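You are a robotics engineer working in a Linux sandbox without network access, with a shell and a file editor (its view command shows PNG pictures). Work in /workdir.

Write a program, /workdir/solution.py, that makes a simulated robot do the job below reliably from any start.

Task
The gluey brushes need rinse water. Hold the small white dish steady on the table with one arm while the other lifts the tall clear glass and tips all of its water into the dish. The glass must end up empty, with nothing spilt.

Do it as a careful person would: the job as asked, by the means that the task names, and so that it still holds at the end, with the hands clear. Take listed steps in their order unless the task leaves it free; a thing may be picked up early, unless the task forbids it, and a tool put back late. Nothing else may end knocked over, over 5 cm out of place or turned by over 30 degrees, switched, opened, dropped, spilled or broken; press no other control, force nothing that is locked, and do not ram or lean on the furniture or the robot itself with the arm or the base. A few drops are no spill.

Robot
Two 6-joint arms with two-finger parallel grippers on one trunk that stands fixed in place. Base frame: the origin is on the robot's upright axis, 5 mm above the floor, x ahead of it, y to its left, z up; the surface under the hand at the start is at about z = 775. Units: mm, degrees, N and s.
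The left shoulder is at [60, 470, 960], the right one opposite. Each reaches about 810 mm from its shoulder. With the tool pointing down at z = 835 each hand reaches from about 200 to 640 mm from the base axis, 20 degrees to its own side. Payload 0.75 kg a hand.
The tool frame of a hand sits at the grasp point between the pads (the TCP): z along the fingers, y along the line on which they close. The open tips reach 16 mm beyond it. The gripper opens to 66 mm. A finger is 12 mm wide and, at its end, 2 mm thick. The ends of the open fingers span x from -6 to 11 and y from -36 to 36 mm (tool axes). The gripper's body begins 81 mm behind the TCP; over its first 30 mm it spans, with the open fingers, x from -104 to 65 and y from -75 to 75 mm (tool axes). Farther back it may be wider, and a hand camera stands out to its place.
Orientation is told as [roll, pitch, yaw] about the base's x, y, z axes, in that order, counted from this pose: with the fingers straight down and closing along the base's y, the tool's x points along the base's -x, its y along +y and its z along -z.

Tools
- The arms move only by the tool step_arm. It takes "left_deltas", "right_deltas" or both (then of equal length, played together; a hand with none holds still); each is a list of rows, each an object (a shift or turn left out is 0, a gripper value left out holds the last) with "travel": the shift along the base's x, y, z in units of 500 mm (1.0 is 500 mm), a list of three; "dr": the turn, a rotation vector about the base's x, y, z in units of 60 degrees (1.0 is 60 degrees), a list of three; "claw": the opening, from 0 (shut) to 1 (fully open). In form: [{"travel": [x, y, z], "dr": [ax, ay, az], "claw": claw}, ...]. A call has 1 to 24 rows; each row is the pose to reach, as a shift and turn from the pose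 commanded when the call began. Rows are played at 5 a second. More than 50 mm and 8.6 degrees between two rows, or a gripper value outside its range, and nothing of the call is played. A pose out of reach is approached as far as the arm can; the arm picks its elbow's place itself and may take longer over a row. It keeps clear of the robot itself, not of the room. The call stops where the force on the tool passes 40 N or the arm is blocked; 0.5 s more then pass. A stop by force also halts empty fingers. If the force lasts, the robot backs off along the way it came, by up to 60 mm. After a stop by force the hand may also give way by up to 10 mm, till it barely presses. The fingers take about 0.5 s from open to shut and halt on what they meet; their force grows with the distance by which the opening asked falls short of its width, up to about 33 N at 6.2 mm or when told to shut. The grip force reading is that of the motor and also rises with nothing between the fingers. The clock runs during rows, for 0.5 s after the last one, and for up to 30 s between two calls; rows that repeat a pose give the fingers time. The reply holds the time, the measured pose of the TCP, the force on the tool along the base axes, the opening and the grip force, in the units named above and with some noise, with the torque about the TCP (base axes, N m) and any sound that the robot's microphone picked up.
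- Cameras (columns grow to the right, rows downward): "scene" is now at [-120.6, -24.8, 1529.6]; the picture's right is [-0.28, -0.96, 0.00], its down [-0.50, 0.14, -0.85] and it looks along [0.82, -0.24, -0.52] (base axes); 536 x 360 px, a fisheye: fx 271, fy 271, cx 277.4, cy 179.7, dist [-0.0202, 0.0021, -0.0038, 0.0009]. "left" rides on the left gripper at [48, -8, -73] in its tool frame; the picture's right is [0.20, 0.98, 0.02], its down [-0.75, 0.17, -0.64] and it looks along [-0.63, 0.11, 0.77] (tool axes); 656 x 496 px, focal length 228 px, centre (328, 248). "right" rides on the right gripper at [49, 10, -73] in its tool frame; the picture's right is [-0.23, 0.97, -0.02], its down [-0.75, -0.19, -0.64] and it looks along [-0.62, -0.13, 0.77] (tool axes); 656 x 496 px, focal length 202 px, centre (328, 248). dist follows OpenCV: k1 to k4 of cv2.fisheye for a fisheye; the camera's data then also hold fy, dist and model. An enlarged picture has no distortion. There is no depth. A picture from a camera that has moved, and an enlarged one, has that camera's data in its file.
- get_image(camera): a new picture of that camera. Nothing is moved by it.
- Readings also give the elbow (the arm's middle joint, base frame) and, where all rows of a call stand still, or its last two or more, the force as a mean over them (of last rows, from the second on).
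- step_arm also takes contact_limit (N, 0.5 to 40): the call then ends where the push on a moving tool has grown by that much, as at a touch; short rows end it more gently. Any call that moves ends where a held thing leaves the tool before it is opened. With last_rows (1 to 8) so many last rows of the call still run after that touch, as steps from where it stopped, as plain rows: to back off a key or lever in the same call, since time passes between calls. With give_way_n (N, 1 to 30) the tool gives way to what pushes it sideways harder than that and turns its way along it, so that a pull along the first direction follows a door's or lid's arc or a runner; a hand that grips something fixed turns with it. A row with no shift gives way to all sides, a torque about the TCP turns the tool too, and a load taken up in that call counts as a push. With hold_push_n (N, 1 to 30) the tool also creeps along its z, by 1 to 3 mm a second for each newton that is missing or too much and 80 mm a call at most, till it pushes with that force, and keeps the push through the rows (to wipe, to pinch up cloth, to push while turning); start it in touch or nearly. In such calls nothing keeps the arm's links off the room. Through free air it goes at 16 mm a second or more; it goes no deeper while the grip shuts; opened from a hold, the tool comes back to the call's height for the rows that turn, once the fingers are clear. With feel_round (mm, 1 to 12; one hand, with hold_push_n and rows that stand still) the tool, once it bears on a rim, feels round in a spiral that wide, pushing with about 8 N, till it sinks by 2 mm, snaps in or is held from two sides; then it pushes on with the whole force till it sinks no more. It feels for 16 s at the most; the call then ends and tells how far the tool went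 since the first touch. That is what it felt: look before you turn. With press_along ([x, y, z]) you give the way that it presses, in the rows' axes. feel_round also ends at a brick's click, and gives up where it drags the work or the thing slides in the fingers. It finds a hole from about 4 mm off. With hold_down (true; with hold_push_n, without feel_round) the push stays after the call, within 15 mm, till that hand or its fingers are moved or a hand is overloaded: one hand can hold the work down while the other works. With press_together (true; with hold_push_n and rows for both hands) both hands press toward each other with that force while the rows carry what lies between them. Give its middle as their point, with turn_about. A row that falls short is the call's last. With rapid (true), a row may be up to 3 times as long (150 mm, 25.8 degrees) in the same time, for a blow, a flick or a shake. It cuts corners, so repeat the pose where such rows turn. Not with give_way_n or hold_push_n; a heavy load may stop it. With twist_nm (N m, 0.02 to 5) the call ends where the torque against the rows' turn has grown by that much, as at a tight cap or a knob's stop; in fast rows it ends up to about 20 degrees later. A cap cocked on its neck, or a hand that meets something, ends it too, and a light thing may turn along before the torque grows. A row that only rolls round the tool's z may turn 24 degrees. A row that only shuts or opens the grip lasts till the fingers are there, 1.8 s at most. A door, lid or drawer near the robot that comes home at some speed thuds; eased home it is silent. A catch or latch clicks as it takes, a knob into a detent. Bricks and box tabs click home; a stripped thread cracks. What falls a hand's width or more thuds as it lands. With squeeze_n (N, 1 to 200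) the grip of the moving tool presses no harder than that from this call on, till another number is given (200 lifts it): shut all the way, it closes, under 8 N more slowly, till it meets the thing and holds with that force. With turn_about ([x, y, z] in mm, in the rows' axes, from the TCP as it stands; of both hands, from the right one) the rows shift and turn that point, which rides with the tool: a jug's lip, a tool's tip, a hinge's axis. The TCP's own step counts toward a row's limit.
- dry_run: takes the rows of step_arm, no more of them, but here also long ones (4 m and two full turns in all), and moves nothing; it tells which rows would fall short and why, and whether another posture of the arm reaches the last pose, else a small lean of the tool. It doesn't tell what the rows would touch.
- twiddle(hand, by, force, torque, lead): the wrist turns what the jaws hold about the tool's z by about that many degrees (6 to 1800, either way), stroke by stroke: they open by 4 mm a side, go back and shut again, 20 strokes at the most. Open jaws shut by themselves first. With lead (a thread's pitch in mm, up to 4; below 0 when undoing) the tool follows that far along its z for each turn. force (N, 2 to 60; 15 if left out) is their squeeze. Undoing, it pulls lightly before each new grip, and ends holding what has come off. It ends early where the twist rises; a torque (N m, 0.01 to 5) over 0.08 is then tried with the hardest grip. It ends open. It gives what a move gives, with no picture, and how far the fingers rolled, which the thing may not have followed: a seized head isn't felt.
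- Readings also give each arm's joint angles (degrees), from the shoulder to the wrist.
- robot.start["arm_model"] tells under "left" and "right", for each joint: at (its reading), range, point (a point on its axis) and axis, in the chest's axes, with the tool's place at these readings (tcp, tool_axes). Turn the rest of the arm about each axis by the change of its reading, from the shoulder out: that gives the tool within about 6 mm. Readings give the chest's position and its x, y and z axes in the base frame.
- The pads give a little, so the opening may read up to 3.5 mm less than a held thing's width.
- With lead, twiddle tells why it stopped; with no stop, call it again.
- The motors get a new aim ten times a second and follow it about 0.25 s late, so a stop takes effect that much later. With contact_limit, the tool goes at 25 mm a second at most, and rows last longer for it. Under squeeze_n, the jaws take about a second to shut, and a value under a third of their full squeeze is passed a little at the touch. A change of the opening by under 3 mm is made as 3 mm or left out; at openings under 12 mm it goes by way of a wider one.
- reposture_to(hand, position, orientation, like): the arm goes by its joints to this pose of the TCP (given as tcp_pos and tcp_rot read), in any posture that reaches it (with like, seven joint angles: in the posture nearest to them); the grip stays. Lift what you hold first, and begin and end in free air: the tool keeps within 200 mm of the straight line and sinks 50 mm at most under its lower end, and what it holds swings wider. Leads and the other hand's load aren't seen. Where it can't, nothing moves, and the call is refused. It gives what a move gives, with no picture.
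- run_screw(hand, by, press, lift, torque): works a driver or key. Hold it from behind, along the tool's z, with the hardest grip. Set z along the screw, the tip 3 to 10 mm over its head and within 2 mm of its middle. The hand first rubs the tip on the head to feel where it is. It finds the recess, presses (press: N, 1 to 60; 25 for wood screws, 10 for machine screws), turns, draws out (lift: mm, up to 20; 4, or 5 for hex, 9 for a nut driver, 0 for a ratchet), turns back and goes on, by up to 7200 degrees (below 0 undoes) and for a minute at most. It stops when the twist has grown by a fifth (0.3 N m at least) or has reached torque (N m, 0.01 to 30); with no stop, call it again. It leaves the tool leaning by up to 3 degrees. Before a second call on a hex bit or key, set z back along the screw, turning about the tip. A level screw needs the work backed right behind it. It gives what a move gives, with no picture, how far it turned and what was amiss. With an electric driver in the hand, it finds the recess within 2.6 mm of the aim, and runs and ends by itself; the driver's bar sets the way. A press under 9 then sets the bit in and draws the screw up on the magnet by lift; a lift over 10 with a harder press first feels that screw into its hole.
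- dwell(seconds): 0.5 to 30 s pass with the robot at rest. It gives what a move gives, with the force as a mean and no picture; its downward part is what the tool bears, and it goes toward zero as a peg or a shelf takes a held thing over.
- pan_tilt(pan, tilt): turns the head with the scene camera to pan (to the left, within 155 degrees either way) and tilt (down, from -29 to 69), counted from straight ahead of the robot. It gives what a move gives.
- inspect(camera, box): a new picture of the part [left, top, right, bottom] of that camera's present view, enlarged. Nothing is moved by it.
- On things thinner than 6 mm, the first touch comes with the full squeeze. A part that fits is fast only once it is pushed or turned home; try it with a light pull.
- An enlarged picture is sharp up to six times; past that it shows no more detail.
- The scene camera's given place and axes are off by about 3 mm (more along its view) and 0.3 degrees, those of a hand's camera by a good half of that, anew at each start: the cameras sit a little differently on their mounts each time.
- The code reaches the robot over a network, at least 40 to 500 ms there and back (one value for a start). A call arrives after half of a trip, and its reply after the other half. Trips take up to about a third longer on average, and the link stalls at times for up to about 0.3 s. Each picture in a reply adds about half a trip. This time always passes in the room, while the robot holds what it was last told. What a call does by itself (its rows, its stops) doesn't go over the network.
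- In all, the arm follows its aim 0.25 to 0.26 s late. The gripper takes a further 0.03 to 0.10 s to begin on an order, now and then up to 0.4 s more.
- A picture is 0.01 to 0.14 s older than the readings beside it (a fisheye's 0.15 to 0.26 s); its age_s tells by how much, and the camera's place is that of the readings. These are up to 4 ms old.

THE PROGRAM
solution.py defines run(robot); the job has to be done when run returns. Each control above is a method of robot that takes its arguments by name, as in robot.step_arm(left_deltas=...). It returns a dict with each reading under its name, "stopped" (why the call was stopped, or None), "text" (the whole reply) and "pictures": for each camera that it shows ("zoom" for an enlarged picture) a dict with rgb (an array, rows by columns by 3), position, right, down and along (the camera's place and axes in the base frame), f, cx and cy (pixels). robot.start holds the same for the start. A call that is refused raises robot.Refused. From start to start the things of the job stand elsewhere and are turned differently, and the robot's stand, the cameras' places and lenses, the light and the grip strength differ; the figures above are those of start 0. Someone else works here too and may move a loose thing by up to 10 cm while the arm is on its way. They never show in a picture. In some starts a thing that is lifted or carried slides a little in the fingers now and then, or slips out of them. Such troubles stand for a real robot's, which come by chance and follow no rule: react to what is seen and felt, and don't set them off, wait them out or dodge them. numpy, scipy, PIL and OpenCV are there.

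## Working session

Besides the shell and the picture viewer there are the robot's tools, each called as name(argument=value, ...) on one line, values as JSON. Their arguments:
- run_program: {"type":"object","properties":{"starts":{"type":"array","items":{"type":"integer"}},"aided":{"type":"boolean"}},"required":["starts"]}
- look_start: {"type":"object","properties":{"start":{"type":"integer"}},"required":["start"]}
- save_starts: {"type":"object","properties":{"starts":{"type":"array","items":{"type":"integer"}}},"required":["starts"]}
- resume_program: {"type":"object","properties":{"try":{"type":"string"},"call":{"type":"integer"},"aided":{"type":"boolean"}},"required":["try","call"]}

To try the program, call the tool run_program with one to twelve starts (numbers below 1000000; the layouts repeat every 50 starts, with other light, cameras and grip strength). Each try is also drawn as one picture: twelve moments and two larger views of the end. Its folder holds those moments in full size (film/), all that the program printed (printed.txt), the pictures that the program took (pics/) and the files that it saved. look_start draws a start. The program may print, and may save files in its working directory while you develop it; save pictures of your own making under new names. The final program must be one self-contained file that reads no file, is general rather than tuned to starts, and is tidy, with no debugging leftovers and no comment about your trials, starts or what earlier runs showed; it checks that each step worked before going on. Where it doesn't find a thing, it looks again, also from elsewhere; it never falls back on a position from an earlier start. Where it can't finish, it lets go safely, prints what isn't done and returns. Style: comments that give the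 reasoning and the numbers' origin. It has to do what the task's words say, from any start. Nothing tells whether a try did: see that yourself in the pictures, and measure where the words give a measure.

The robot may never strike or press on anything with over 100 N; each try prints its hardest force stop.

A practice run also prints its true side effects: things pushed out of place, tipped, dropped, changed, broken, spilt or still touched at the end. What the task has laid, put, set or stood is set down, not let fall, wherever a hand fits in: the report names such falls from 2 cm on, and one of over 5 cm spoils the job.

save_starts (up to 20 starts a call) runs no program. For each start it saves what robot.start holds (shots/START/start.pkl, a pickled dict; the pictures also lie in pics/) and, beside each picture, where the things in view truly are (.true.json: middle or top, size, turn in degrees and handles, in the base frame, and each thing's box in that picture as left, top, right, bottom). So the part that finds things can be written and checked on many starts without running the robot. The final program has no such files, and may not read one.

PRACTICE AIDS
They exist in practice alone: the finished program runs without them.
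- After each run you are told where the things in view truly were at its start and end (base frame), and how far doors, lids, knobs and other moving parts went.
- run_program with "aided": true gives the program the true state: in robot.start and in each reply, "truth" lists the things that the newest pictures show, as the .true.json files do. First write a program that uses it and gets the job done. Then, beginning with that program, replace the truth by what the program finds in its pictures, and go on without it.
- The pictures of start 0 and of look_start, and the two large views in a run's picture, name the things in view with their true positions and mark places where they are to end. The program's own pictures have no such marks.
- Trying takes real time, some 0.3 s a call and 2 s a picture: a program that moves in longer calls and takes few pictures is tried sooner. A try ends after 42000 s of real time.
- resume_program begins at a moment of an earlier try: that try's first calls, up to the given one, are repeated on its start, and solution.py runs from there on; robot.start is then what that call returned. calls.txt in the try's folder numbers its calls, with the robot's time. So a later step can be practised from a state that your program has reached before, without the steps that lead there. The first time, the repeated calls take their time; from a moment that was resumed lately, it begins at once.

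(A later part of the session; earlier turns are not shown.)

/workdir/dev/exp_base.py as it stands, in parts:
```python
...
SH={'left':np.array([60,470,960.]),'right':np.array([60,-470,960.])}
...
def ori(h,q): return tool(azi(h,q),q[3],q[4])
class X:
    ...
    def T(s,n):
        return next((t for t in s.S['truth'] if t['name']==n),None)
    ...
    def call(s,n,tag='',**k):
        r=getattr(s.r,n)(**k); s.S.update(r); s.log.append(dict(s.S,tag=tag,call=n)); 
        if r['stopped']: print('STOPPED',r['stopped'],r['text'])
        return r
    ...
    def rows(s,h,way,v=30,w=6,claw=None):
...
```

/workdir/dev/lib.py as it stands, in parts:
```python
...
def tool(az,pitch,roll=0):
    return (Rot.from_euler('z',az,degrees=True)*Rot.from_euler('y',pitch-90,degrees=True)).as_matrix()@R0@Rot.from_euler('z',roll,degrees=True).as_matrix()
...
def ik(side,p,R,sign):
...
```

View /workdir/dev/m1.png

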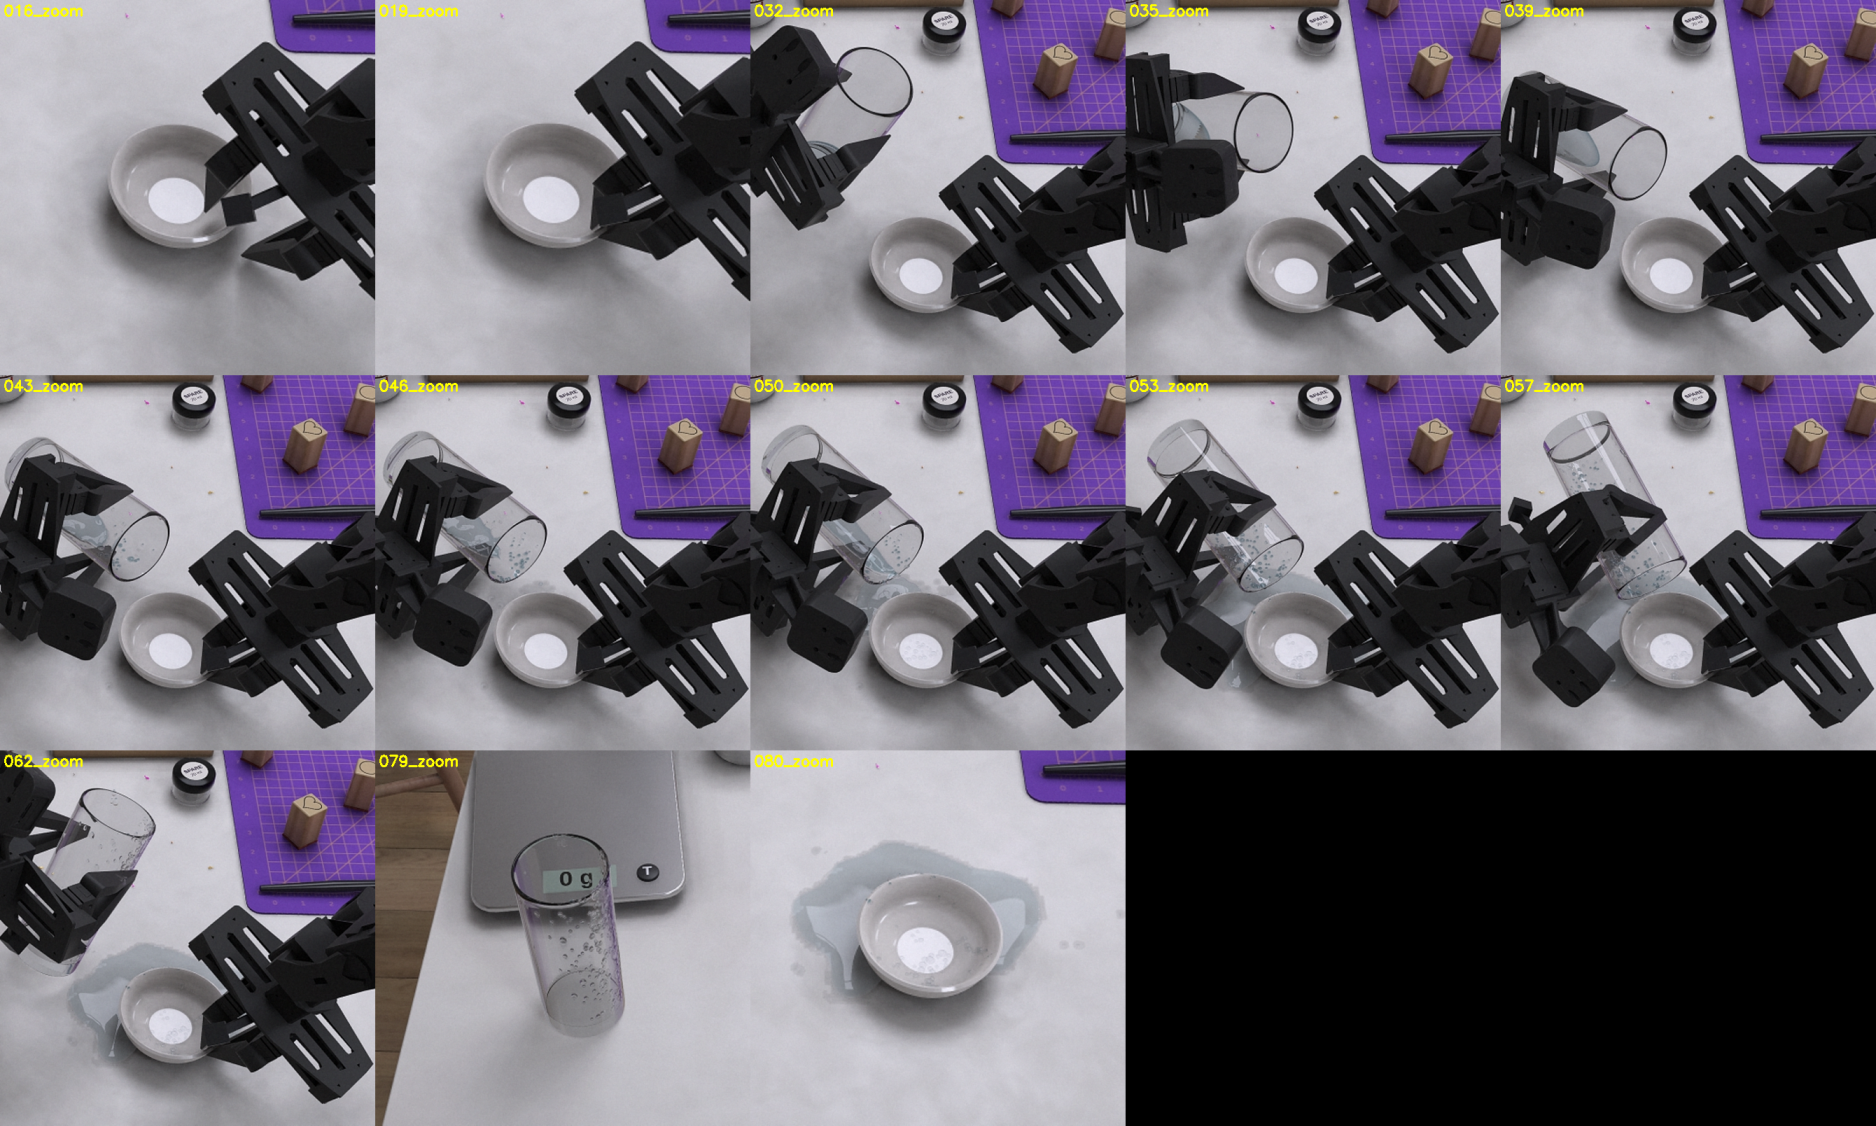

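```bash
cd /workdir/dev && cat > a.py <<'E'
from lib import *
import re,sys
np.set_printoptions(precision=1,suppress=True,linewidth=170,sign=' ',floatmode='fixed')
for f in sys.argv[1:]:
  prev={}
  for l in open(f):
    m=re.search(r'(left|right) cmd \[(.*?)\] err \[(.*?)\] J \[(.*?)\] F \[(.*?)\]',l)
    if not m: continue
    h=m[1]; q=np.array(m[2].split(),float); J=np.array(m[4].split(','),float)[[0,1,3,4,5,6]]; sd=1 if h=='left' else -1
    if sd==1: J*=[-1,1,1,-1,1,-1]
    az=np.degrees(np.arctan2(q[1]-470*sd,q[0]-60)); R=tool(az,q[3],q[4])
    c=min((ik(sd,q[:3],R,s) for s in (1,-1)),key=lambda c:abs(c[3]))
    print(l[:12],h[0],'J',J,'moved',J-prev.get(h,J),'act-cmd',J-c); prev[h]=J
E
python3 a.py ../runs/004_start0/printed.txt ../runs/005_start0/printed.txt
```

```text
1 park 2.1 l l J [-11.8 -26.7 127.9  -0.1  35.7  -0.2] moved [ 0.0  0.0  0.0  0.0  0.0  0.0] act-cmd [-0.2  1.7 -0.3 -0.1  0.5 -0.2]
2 park 4.1 r r J [ 13.7 -26.1 119.8   0.0  63.0  44.8] moved [ 0.0  0.0  0.0  0.0  0.0  0.0] act-cmd [ 0.1  1.5 -0.2  0.0  0.4 -0.2]
5  9.0 right r J [ 45.9   2.9 131.2  -0.1  21.9  90.0] moved [ 32.2  29.0  11.4  -0.1 -41.1  45.2] act-cmd [-0.2 -0.1  0.9 -0.1  0.2 -0.0]
6 settle 10. r J [  46.1    3.5  129.9    0.2   21.7   90.1] moved [ 0.2  0.6 -1.3  0.3 -0.2  0.1] act-cmd [-0.2  0.2  0.7  0.2  0.2 -0.0]
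7 settle 11. r J [ 46.2   3.5 129.8  -0.1  21.5  90.1] moved [ 0.1  0.0 -0.1 -0.3 -0.2  0.0] act-cmd [-0.0  0.5  0.3 -0.1 -0.0  0.4]
8 settle 12. r J [  46.1    3.5  129.8    0.5   21.5   89.0] moved [-0.1  0.0  0.0  0.6  0.0 -1.1] act-cmd [-0.1  0.8 -0.0  0.5 -0.2 -0.6]
10  14.5 rig r J [  46.1   11.1  129.4    0.1   15.5   89.9] moved [ 0.0  7.6 -0.4 -0.4 -6.0  0.9] act-cmd [ 0.0  0.0  0.9  0.1  0.1 -0.1]
11 settle 15 r J [  46.1   11.4  127.9    0.2   15.6   89.7] moved [ 0.0  0.3 -1.5  0.1  0.1 -0.2] act-cmd [ 0.1  0.2  0.5  0.2  0.2 -0.3]
12 settle 16 r J [  46.1   11.5  127.9    0.2   15.6   89.7] moved [ 0.0  0.1  0.0  0.0  0.0  0.0] act-cmd [ 0.1  0.5 -0.0  0.2  0.5 -0.3]
13 settle 17 r J [  46.0   11.5  127.9    0.4   15.6   89.5] moved [-0.1  0.0  0.0  0.2  0.0 -0.2] act-cmd [-0.0  0.7 -0.5  0.4  0.7 -0.5]
15  20.2 rig r J [  46.0   17.3  127.3    0.3   11.3   89.6] moved [ 0.0  5.8 -0.6 -0.1 -4.3  0.1] act-cmd [-0.1  0.1  0.8  0.3 -0.1 -0.4]
16 settle 21 r J [  46.0   17.4  126.5    0.0   11.2   89.9] moved [ 0.0  0.1 -0.8 -0.3 -0.1  0.3] act-cmd [-0.1  0.2  1.0  0.0 -0.1 -0.2]
19 pinch 24. r J [  46.0   17.4  126.0    1.0   11.4   88.8] moved [ 0.0  0.0 -0.5  1.0  0.2 -1.1] act-cmd [-0.1  0.2  0.5  1.0  0.1 -1.3]
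22  28.6 lef l J [-44.6  -5.3 144.8  -0.8 -22.0   0.7] moved [-32.8  21.4  16.9  -0.7 -57.7   0.9] act-cmd [ 0.2  0.2 -0.3 -0.8  0.6  0.7]
24  31.3 lef l J [-44.7  27.9 149.7   0.3 -74.5  -0.2] moved [ -0.1  33.2   4.9   1.1 -52.5  -0.9] act-cmd [ 0.1 -0.2  0.4  0.3  0.9 -0.2]
25 settle 32 l J [-44.6  28.7 149.1   0.2 -75.9   0.3] moved [ 0.1  0.8 -0.6 -0.1 -1.4  0.5] act-cmd [ 0.2  0.2  0.4  0.2  0.4 -0.0]
26 settle 33 l J [-44.7  28.7 149.1   0.1 -75.7   0.3] moved [-0.1  0.0  0.0 -0.1  0.2  0.0] act-cmd [ 0.2  0.7  0.3  0.1  0.1  0.3]
27 settle 34 l J [-44.9  28.7 149.1  -0.0 -75.5   0.2] moved [-0.2  0.0  0.0 -0.1  0.2 -0.1] act-cmd [ 0.1  1.1  0.3  0.0 -0.1  0.5]
29  37.1 lef l J [-44.7  29.7 140.9   0.2 -68.0   0.1] moved [ 0.2  1.0 -8.2  0.2  7.5 -0.1] act-cmd [ 0.1  0.3  0.6  0.2 -0.2  0.1]
30 settle 38 l J [-44.9  29.6 140.3  -0.0 -66.9   0.1] moved [-0.2 -0.1 -0.6 -0.2  1.1  0.0] act-cmd [ 0.0  0.3  0.6  0.0  0.5  0.2]
31 settle 39 l J [-44.9  29.6 140.2  -0.1 -67.3   0.1] moved [ 0.0  0.0 -0.1 -0.1 -0.4  0.0] act-cmd [ 0.0  0.5  0.6 -0.1  0.7  0.2]
32 settle 40 l J [-44.9  29.6 140.0  -0.1 -67.5   0.1] moved [ 0.0  0.0 -0.2  0.0 -0.2  0.0] act-cmd [ 0.0  0.6  0.4 -0.1  0.9  0.2]
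35  44.0 lef l J [-45.0  32.2 131.5  -0.3 -61.3   0.2] moved [-0.1  2.6 -8.5 -0.2  6.2  0.1] act-cmd [-0.2  0.3  0.6 -0.3 -0.5  0.2]
36 settle 45 l J [-45.0  32.2 130.7  -0.2 -60.0   0.2] moved [ 0.0  0.0 -0.8  0.1  1.3  0.0] act-cmd [-0.3  0.5  0.5 -0.2  0.3  0.2]
37 settle 46 l J [-44.7  32.2 130.7   0.4 -60.2   0.2] moved [ 0.3  0.0  0.0  0.6 -0.2  0.0] act-cmd [-0.0  0.8  0.4  0.4  0.8  0.3]
38 settle 47 l J [-44.7  32.2 130.7   0.4 -61.2  -0.2] moved [ 0.0  0.0  0.0  0.0 -1.0 -0.4] act-cmd [-0.1  1.0  0.4  0.4  0.3  0.2]
41 grip 49.9 l J [-44.7  32.2 130.7   0.1 -61.2  -0.2] moved [ 0.0  0.0  0.0 -0.3  0.0  0.0] act-cmd [-0.1  1.0  0.4  0.1  0.3  0.2]
43 lift 52.5 l J [-44.6  25.2 131.4   0.1 -53.7  -0.4] moved [ 0.1 -7.0  0.7  0.0  7.5 -0.2] act-cmd [ 0.0  3.0 -0.1  0.1  0.0 -0.0]
1 park 2.1 l l J [-12.0 -26.7 127.8   0.5  35.8  -0.7] moved [ 0.0  0.0  0.0  0.0  0.0  0.0] act-cmd [-0.4  1.7 -0.4  0.5  0.6 -0.7]
2 park 4.1 r r J [ 13.6 -25.9 119.5   0.2  63.2  44.8] moved [ 0.0  0.0  0.0  0.0  0.0  0.0] act-cmd [ 0.0  1.7 -0.5  0.2  0.6 -0.2]
5  10.0 righ r J [ 46.0   3.2 131.2  -0.1  21.6  90.0] moved [ 32.4  29.1  11.7  -0.3 -41.6  45.2] act-cmd [-0.1  0.2  0.9 -0.1 -0.1 -0.0]
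6  12.1 righ r J [ 46.0   3.2 131.2  -0.1  21.6  90.0] moved [ 0.0  0.0  0.0  0.0  0.0  0.0] act-cmd [-0.1  0.2  0.9 -0.1 -0.1 -0.0]
8  14.4 righ r J [  46.0   11.2  129.2    0.9   15.6   89.1] moved [ 0.0  8.0 -2.0  1.0 -6.0 -0.9] act-cmd [-0.1  0.1  0.7  0.9  0.2 -0.9]
9 settle 15. r J [ 46.0  11.4 128.2  -0.5  15.5  90.4] moved [ 0.0  0.2 -1.0 -1.4 -0.1  1.3] act-cmd [-0.1  0.2  0.6 -0.5  0.2  0.6]
11  18.0 rig r J [ 46.1  17.4 126.2  -0.9  11.9  91.0] moved [ 0.1  6.0 -2.0 -0.4 -3.6  0.6] act-cmd [ 0.0  0.2  0.6 -0.9  0.7  1.2]
14 pinch 22. r J [  46.1   17.5  126.0    0.6   11.4   89.0] moved [ 0.0  0.1 -0.2  1.5 -0.5 -2.0] act-cmd [ 0.0  0.3  0.4  0.6  0.2 -0.8]
17  26.0 lef l J [-45.2  -5.5 144.9  -0.5 -22.0   0.4] moved [-33.2  21.2  17.1  -1.0 -57.8   1.1] act-cmd [ 0.2 -0.0 -0.2 -0.5  0.6  0.4]
18  28.2 lef l J [-45.4  28.2 145.9   0.1 -70.7  -0.0] moved [ -0.2  33.7   1.0   0.6 -48.7  -0.4] act-cmd [ 0.0 -0.3  0.6  0.1  1.2 -0.0]
20  32.6 lef l J [-45.3  32.2 130.7   0.3 -60.0   0.2] moved [  0.1   4.0 -15.2   0.2  10.7   0.2] act-cmd [ 0.0  0.1  0.6  0.3  0.2  0.2]
21 grip 34.4 l J [-45.4  32.2 130.6   0.2 -60.0   0.2] moved [-0.1  0.0 -0.1 -0.1  0.0  0.0] act-cmd [-0.1  0.1  0.5  0.2  0.2  0.2]
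23 lift 37.3 l J [-45.3  23.0 131.4   0.1 -49.3   0.4] moved [ 0.1 -9.2  0.8 -0.1 10.7  0.2] act-cmd [ 0.0  2.8 -0.1  0.1  0.4  0.4]
24 carry 40. l J [-55.3  44.7  83.3   0.1 -24.4  20.2] moved [-10.0  21.7 -48.1   0.0  24.9  19.8] act-cmd [ 0.3  0.0  0.8  0.1 -0.2  0.2]
27 pour60 44 l J [-55.1  49.4  80.0  -0.0 -25.0  60.0] moved [ 0.2  4.7 -3.3 -0.1 -0.6 39.8] act-cmd [-0.3  0.5  0.5 -0.0  0.5  0.0]
30 pour78 47 l J [-55.2  52.6  78.2  -0.2 -25.5  77.1] moved [-0.1  3.2 -1.8 -0.2 -0.5 17.1] act-cmd [ 0.1  0.9  0.9 -0.2  0.6 -0.9]
33 pour84 51 l J [-55.4  53.3  77.4  -0.2 -25.6  83.8] moved [-0.2  0.7 -0.8  0.0 -0.1  6.7] act-cmd [ 0.0  1.1  0.7 -0.2  0.4 -0.2]
36 pour88 54 l J [-55.5  53.3  77.1  -0.2 -25.2  87.4] moved [-0.1  0.0 -0.3  0.0  0.4  3.6] act-cmd [ 0.1  1.3  0.7 -0.2  0.3 -0.6]
39 pour92 58 l J [-55.6  53.3  76.8  -0.2 -24.7  91.4] moved [-0.1  0.0 -0.3  0.0  0.5  4.0] act-cmd [ 0.1  1.3  0.8 -0.2  0.4 -0.6]
42 pour100 6 l J [-56.2  53.3  76.5  -0.0 -23.6  99.1] moved [-0.6  0.0 -0.3  0.2  1.1  7.7] act-cmd [ 0.2  2.2  0.9 -0.0  0.2 -0.9]
45 pour112 6 l J [-57.2  53.3  75.6   0.2 -21.8 111.4] moved [-1.0  0.0 -0.9  0.2  1.8 12.3] act-cmd [ 0.1  3.3  0.7  0.2  0.2 -0.6]
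49 back 73.2 l J [-54.5  46.3  82.5  -0.3 -26.6   3.1] moved [   2.7   -7.0    6.9   -0.5   -4.8 -108.3] act-cmd [ 0.8  0.5 -1.0 -0.3 -0.2  2.1]
53  77.8 lef l J [-46.0  24.3 130.9  -0.0 -52.4   0.8] moved [  8.5 -22.0  48.4   0.3 -25.8  -2.3] act-cmd [-0.6  1.3 -1.2 -0.0 -0.2  0.5]
54  80.3 lef l J [-45.9  27.1 131.1   0.2 -59.5   0.7] moved [ 0.1  2.8  0.2  0.2 -7.1 -0.1] act-cmd [-0.5 -3.0 -0.1  0.2 -1.1  0.4]
55  81.4 lef l J [-45.8  27.2 130.9   0.2 -59.9   0.7] moved [ 0.1  0.1 -0.2  0.0 -0.4  0.0] act-cmd [-0.4 -4.9  0.1  0.2  0.1  0.4]
56  85.5 lef l J [-45.7  28.4 130.5   0.3 -62.2   0.8] moved [ 0.1  1.2 -0.4  0.1 -2.3  0.1] act-cmd [-0.3 -4.8 -0.0  0.3 -1.4  0.5]
57 open 86.7 l J [-45.7  28.4 130.5   0.3 -62.2   0.6] moved [ 0.0  0.0  0.0  0.0  0.0 -0.2] act-cmd [ 0.1  0.1 -0.1  0.3  0.1 -0.2]
58  89.4 lef l J [-46.1  24.8 144.7  -0.1 -71.6   0.5] moved [-0.4 -3.6 14.2 -0.4 -9.4 -0.1] act-cmd [-0.1  1.0 -0.6 -0.1  0.8 -0.3]
59 open 90.6 r J [  46.1   17.6  126.0    0.5   11.8   89.1] moved [ 0.0  0.1  0.0 -0.1  0.4  0.1] act-cmd [ 0.0  0.4  0.4  0.5  0.6 -0.7]
60  93.5 rig r J [ 46.2  -1.2 129.8   0.2  26.9  89.5] moved [  0.1 -18.8   3.8  -0.3  15.1   0.4] act-cmd [ 0.1  1.4 -0.1  0.2  0.2 -0.3]
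61  96.4 lef l J [-12.0 -27.6 128.3   0.4  35.4  -0.5] moved [ 34.1 -52.4 -16.4   0.5 107.0  -1.0] act-cmd [-0.4  0.8  0.1  0.4  0.2 -0.5]
62  99.1 rig r J [ 13.8 -26.4 120.6   0.0  63.2  45.0] moved [-32.4 -25.2  -9.2  -0.2  36.3 -44.5] act-cmd [ 0.2  1.2  0.6  0.0  0.6  0.0]
```

View /workdir/dev/m2.png

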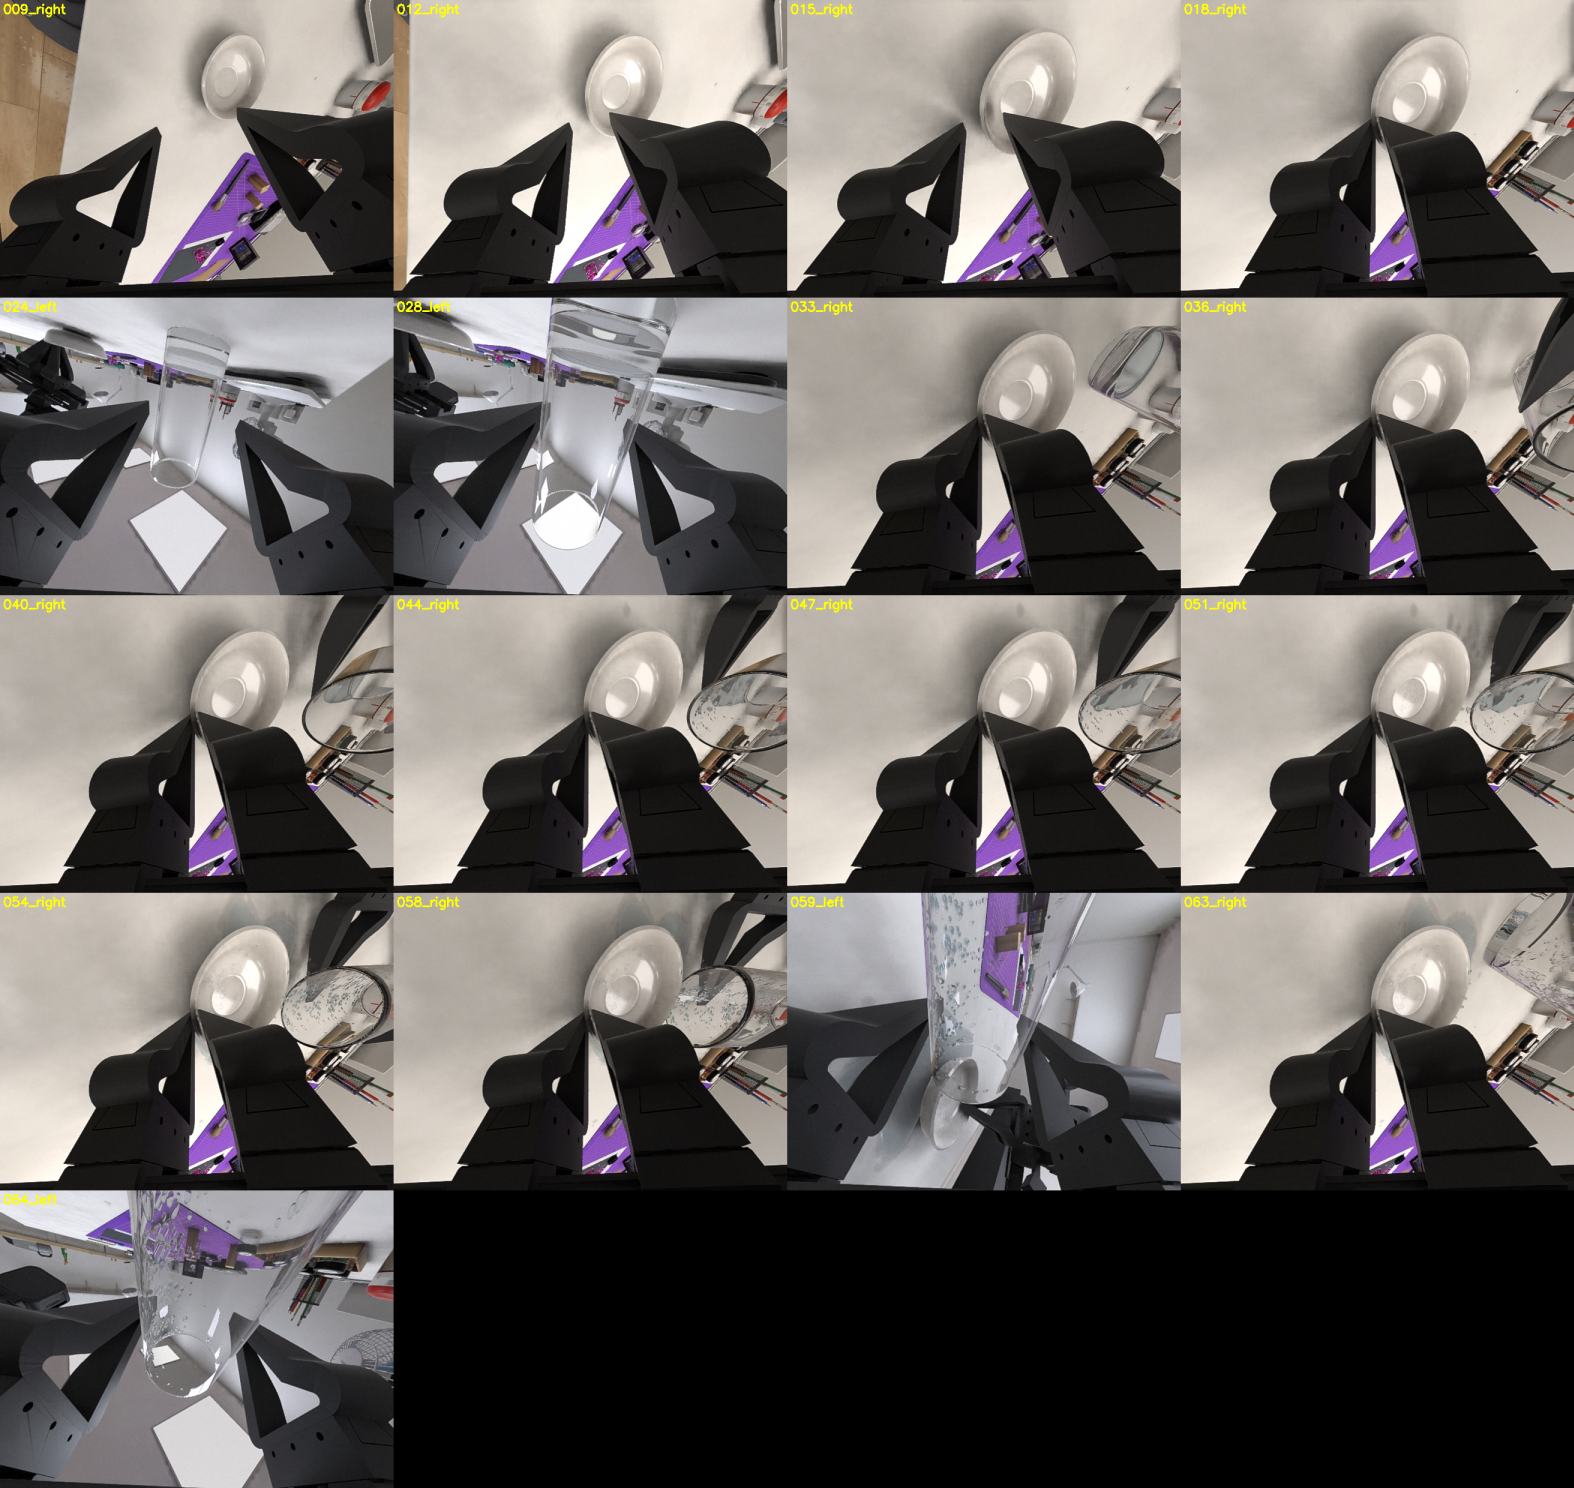

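```bash
cd /workdir && cat >> dev/exp_base.py <<'E'
def Rz(a): return Rot.from_euler('z',a,degrees=True).as_matrix()
def Ry(a): return Rot.from_euler('y',a,degrees=True).as_matrix()
def Rx(a): return Rot.from_euler('x',a,degrees=True).as_matrix()
def ik(h,p,R,sign):
    w=p-R[:,2]*200-SH[h]
    az=np.degrees(np.arctan2(w[1],w[0])); d=min(np.linalg.norm(w),605); a,b=305.9,300
    inter=np.degrees(np.arccos((a*a+b*b-d*d)/(2*a*b))); e=191.3-inter
    s=np.degrees(np.arctan2(np.hypot(w[0],w[1]),w[2])-np.arccos((a*a+d*d-b*b)/(2*a*d)))-11.3
    M=(Rz(az)@Ry(s+e-90)).T@R@tool(0,0).T
    wr=sign*np.degrees(np.arccos(np.clip(M[0,0],-1,1)))
    r=np.degrees(np.arctan2(sign*M[1,0],-sign*M[2,0])); t=np.degrees(np.arctan2(sign*M[0,1],sign*M[0,2]))
    return np.array([az,s,e,r,wr,t])
def fk(h,j):
    F=Rz(j[0])@Ry(j[1]+j[2]-90); R=F@Rx(j[3])@Ry(j[4])@Rx(j[5])@tool(0,0)
    return SH[h]+Rz(j[0])@Ry(j[1]+11.3)@[0,0,305.9]+F[:,0]*300+R[:,2]*200,R
def ikp(h,q): return min((ik(h,np.array(q[:3],float),ori(h,q),s) for s in (1,-1)),key=lambda c:abs(c[3]))
E
cat dev/exp_base.py - > solution.py <<'E'
def main(x):
    data=[]; C={}
    def J(h): return np.array(x.S[h+'_joint angles'])[[0,1,3,4,5,6]]*([-1,1,1,-1,1,-1] if h=='left' else 1)
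    def jgo(h,j):
        p0,Rr=fk(h,C[h]); p1,R1=fk(h,j)
        n=int(np.clip(max(np.linalg.norm(p1-p0)/18,np.abs(j-C[h]).max()/3.5),5,24)); rows=[]
        for i in range(n):
            u=0.5-0.5*np.cos(np.pi*(i+1)/n); p,R=fk(h,C[h]+(j-C[h])*u)
            rows.append({'travel':list((p-p0)/500),'dr':list(Rot.from_matrix(R@Rr.T).as_rotvec(degrees=True)/60)})
        a=J(h); x.call('step_arm',**{h+'_deltas':rows}); data.append((h,C[h].copy(),j.copy(),a,J(h),x.S[h+'_tcp_pos'],x.S[h+'_tcp_rot'])); C[h]=j.copy()
    for h in SH: C[h]=ikp(h,x.q[h])
    jgo('left',ikp('left',[400,400,1060,45,0])); jgo('right',ikp('right',[350,-400,1060,65,45]))
    jgo('left',ikp('left',[520,520,960,12,0]))
    if True:
      p0,Rr=fk('left',C['left'])
      for pitch in (12,25):
        for de in (0,-25,-45):
          for R_ in (380,350,320,290,260,220,180):
            P=SH['left']+Rz(-42)@[R_,0,-100]; R=tool(-42+de,pitch)
            r=x.r.dry_run(left_deltas=[{'travel':list((P-p0)/500),'dr':list(Rot.from_matrix(R@Rr.T).as_rotvec(degrees=True)/60)}])
            w=P-200*R[:,2]-SH['left']
            print(pitch,de,R_,'wrist',round(np.hypot(*w[:2])),ik('left',P,R,-1),r['text'][:170])
    for h,qs in (('left',[[420,520,900,12,0],[560,500,900,12,0],[700,520,900,12,60],[800,520,900,12,90],[400,400,1060,45,0]]),('right',[[300,-300,930,65,90],[350,-150,930,65,90],[450,-100,930,65,90]])):
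        for q in qs:
            j=ikp(h,q); jgo(h,j)
            for d in ([1,-1,-1,1,1,1],[0]*6,[-1,-1,1,-1,-1,-1],[0]*6):
                jgo(h,j+np.array(d)*[2,6,3,3,3,3])
    pickle.dump(data,open('fric.pkl','wb'))
E
```

```text
(no output)
```

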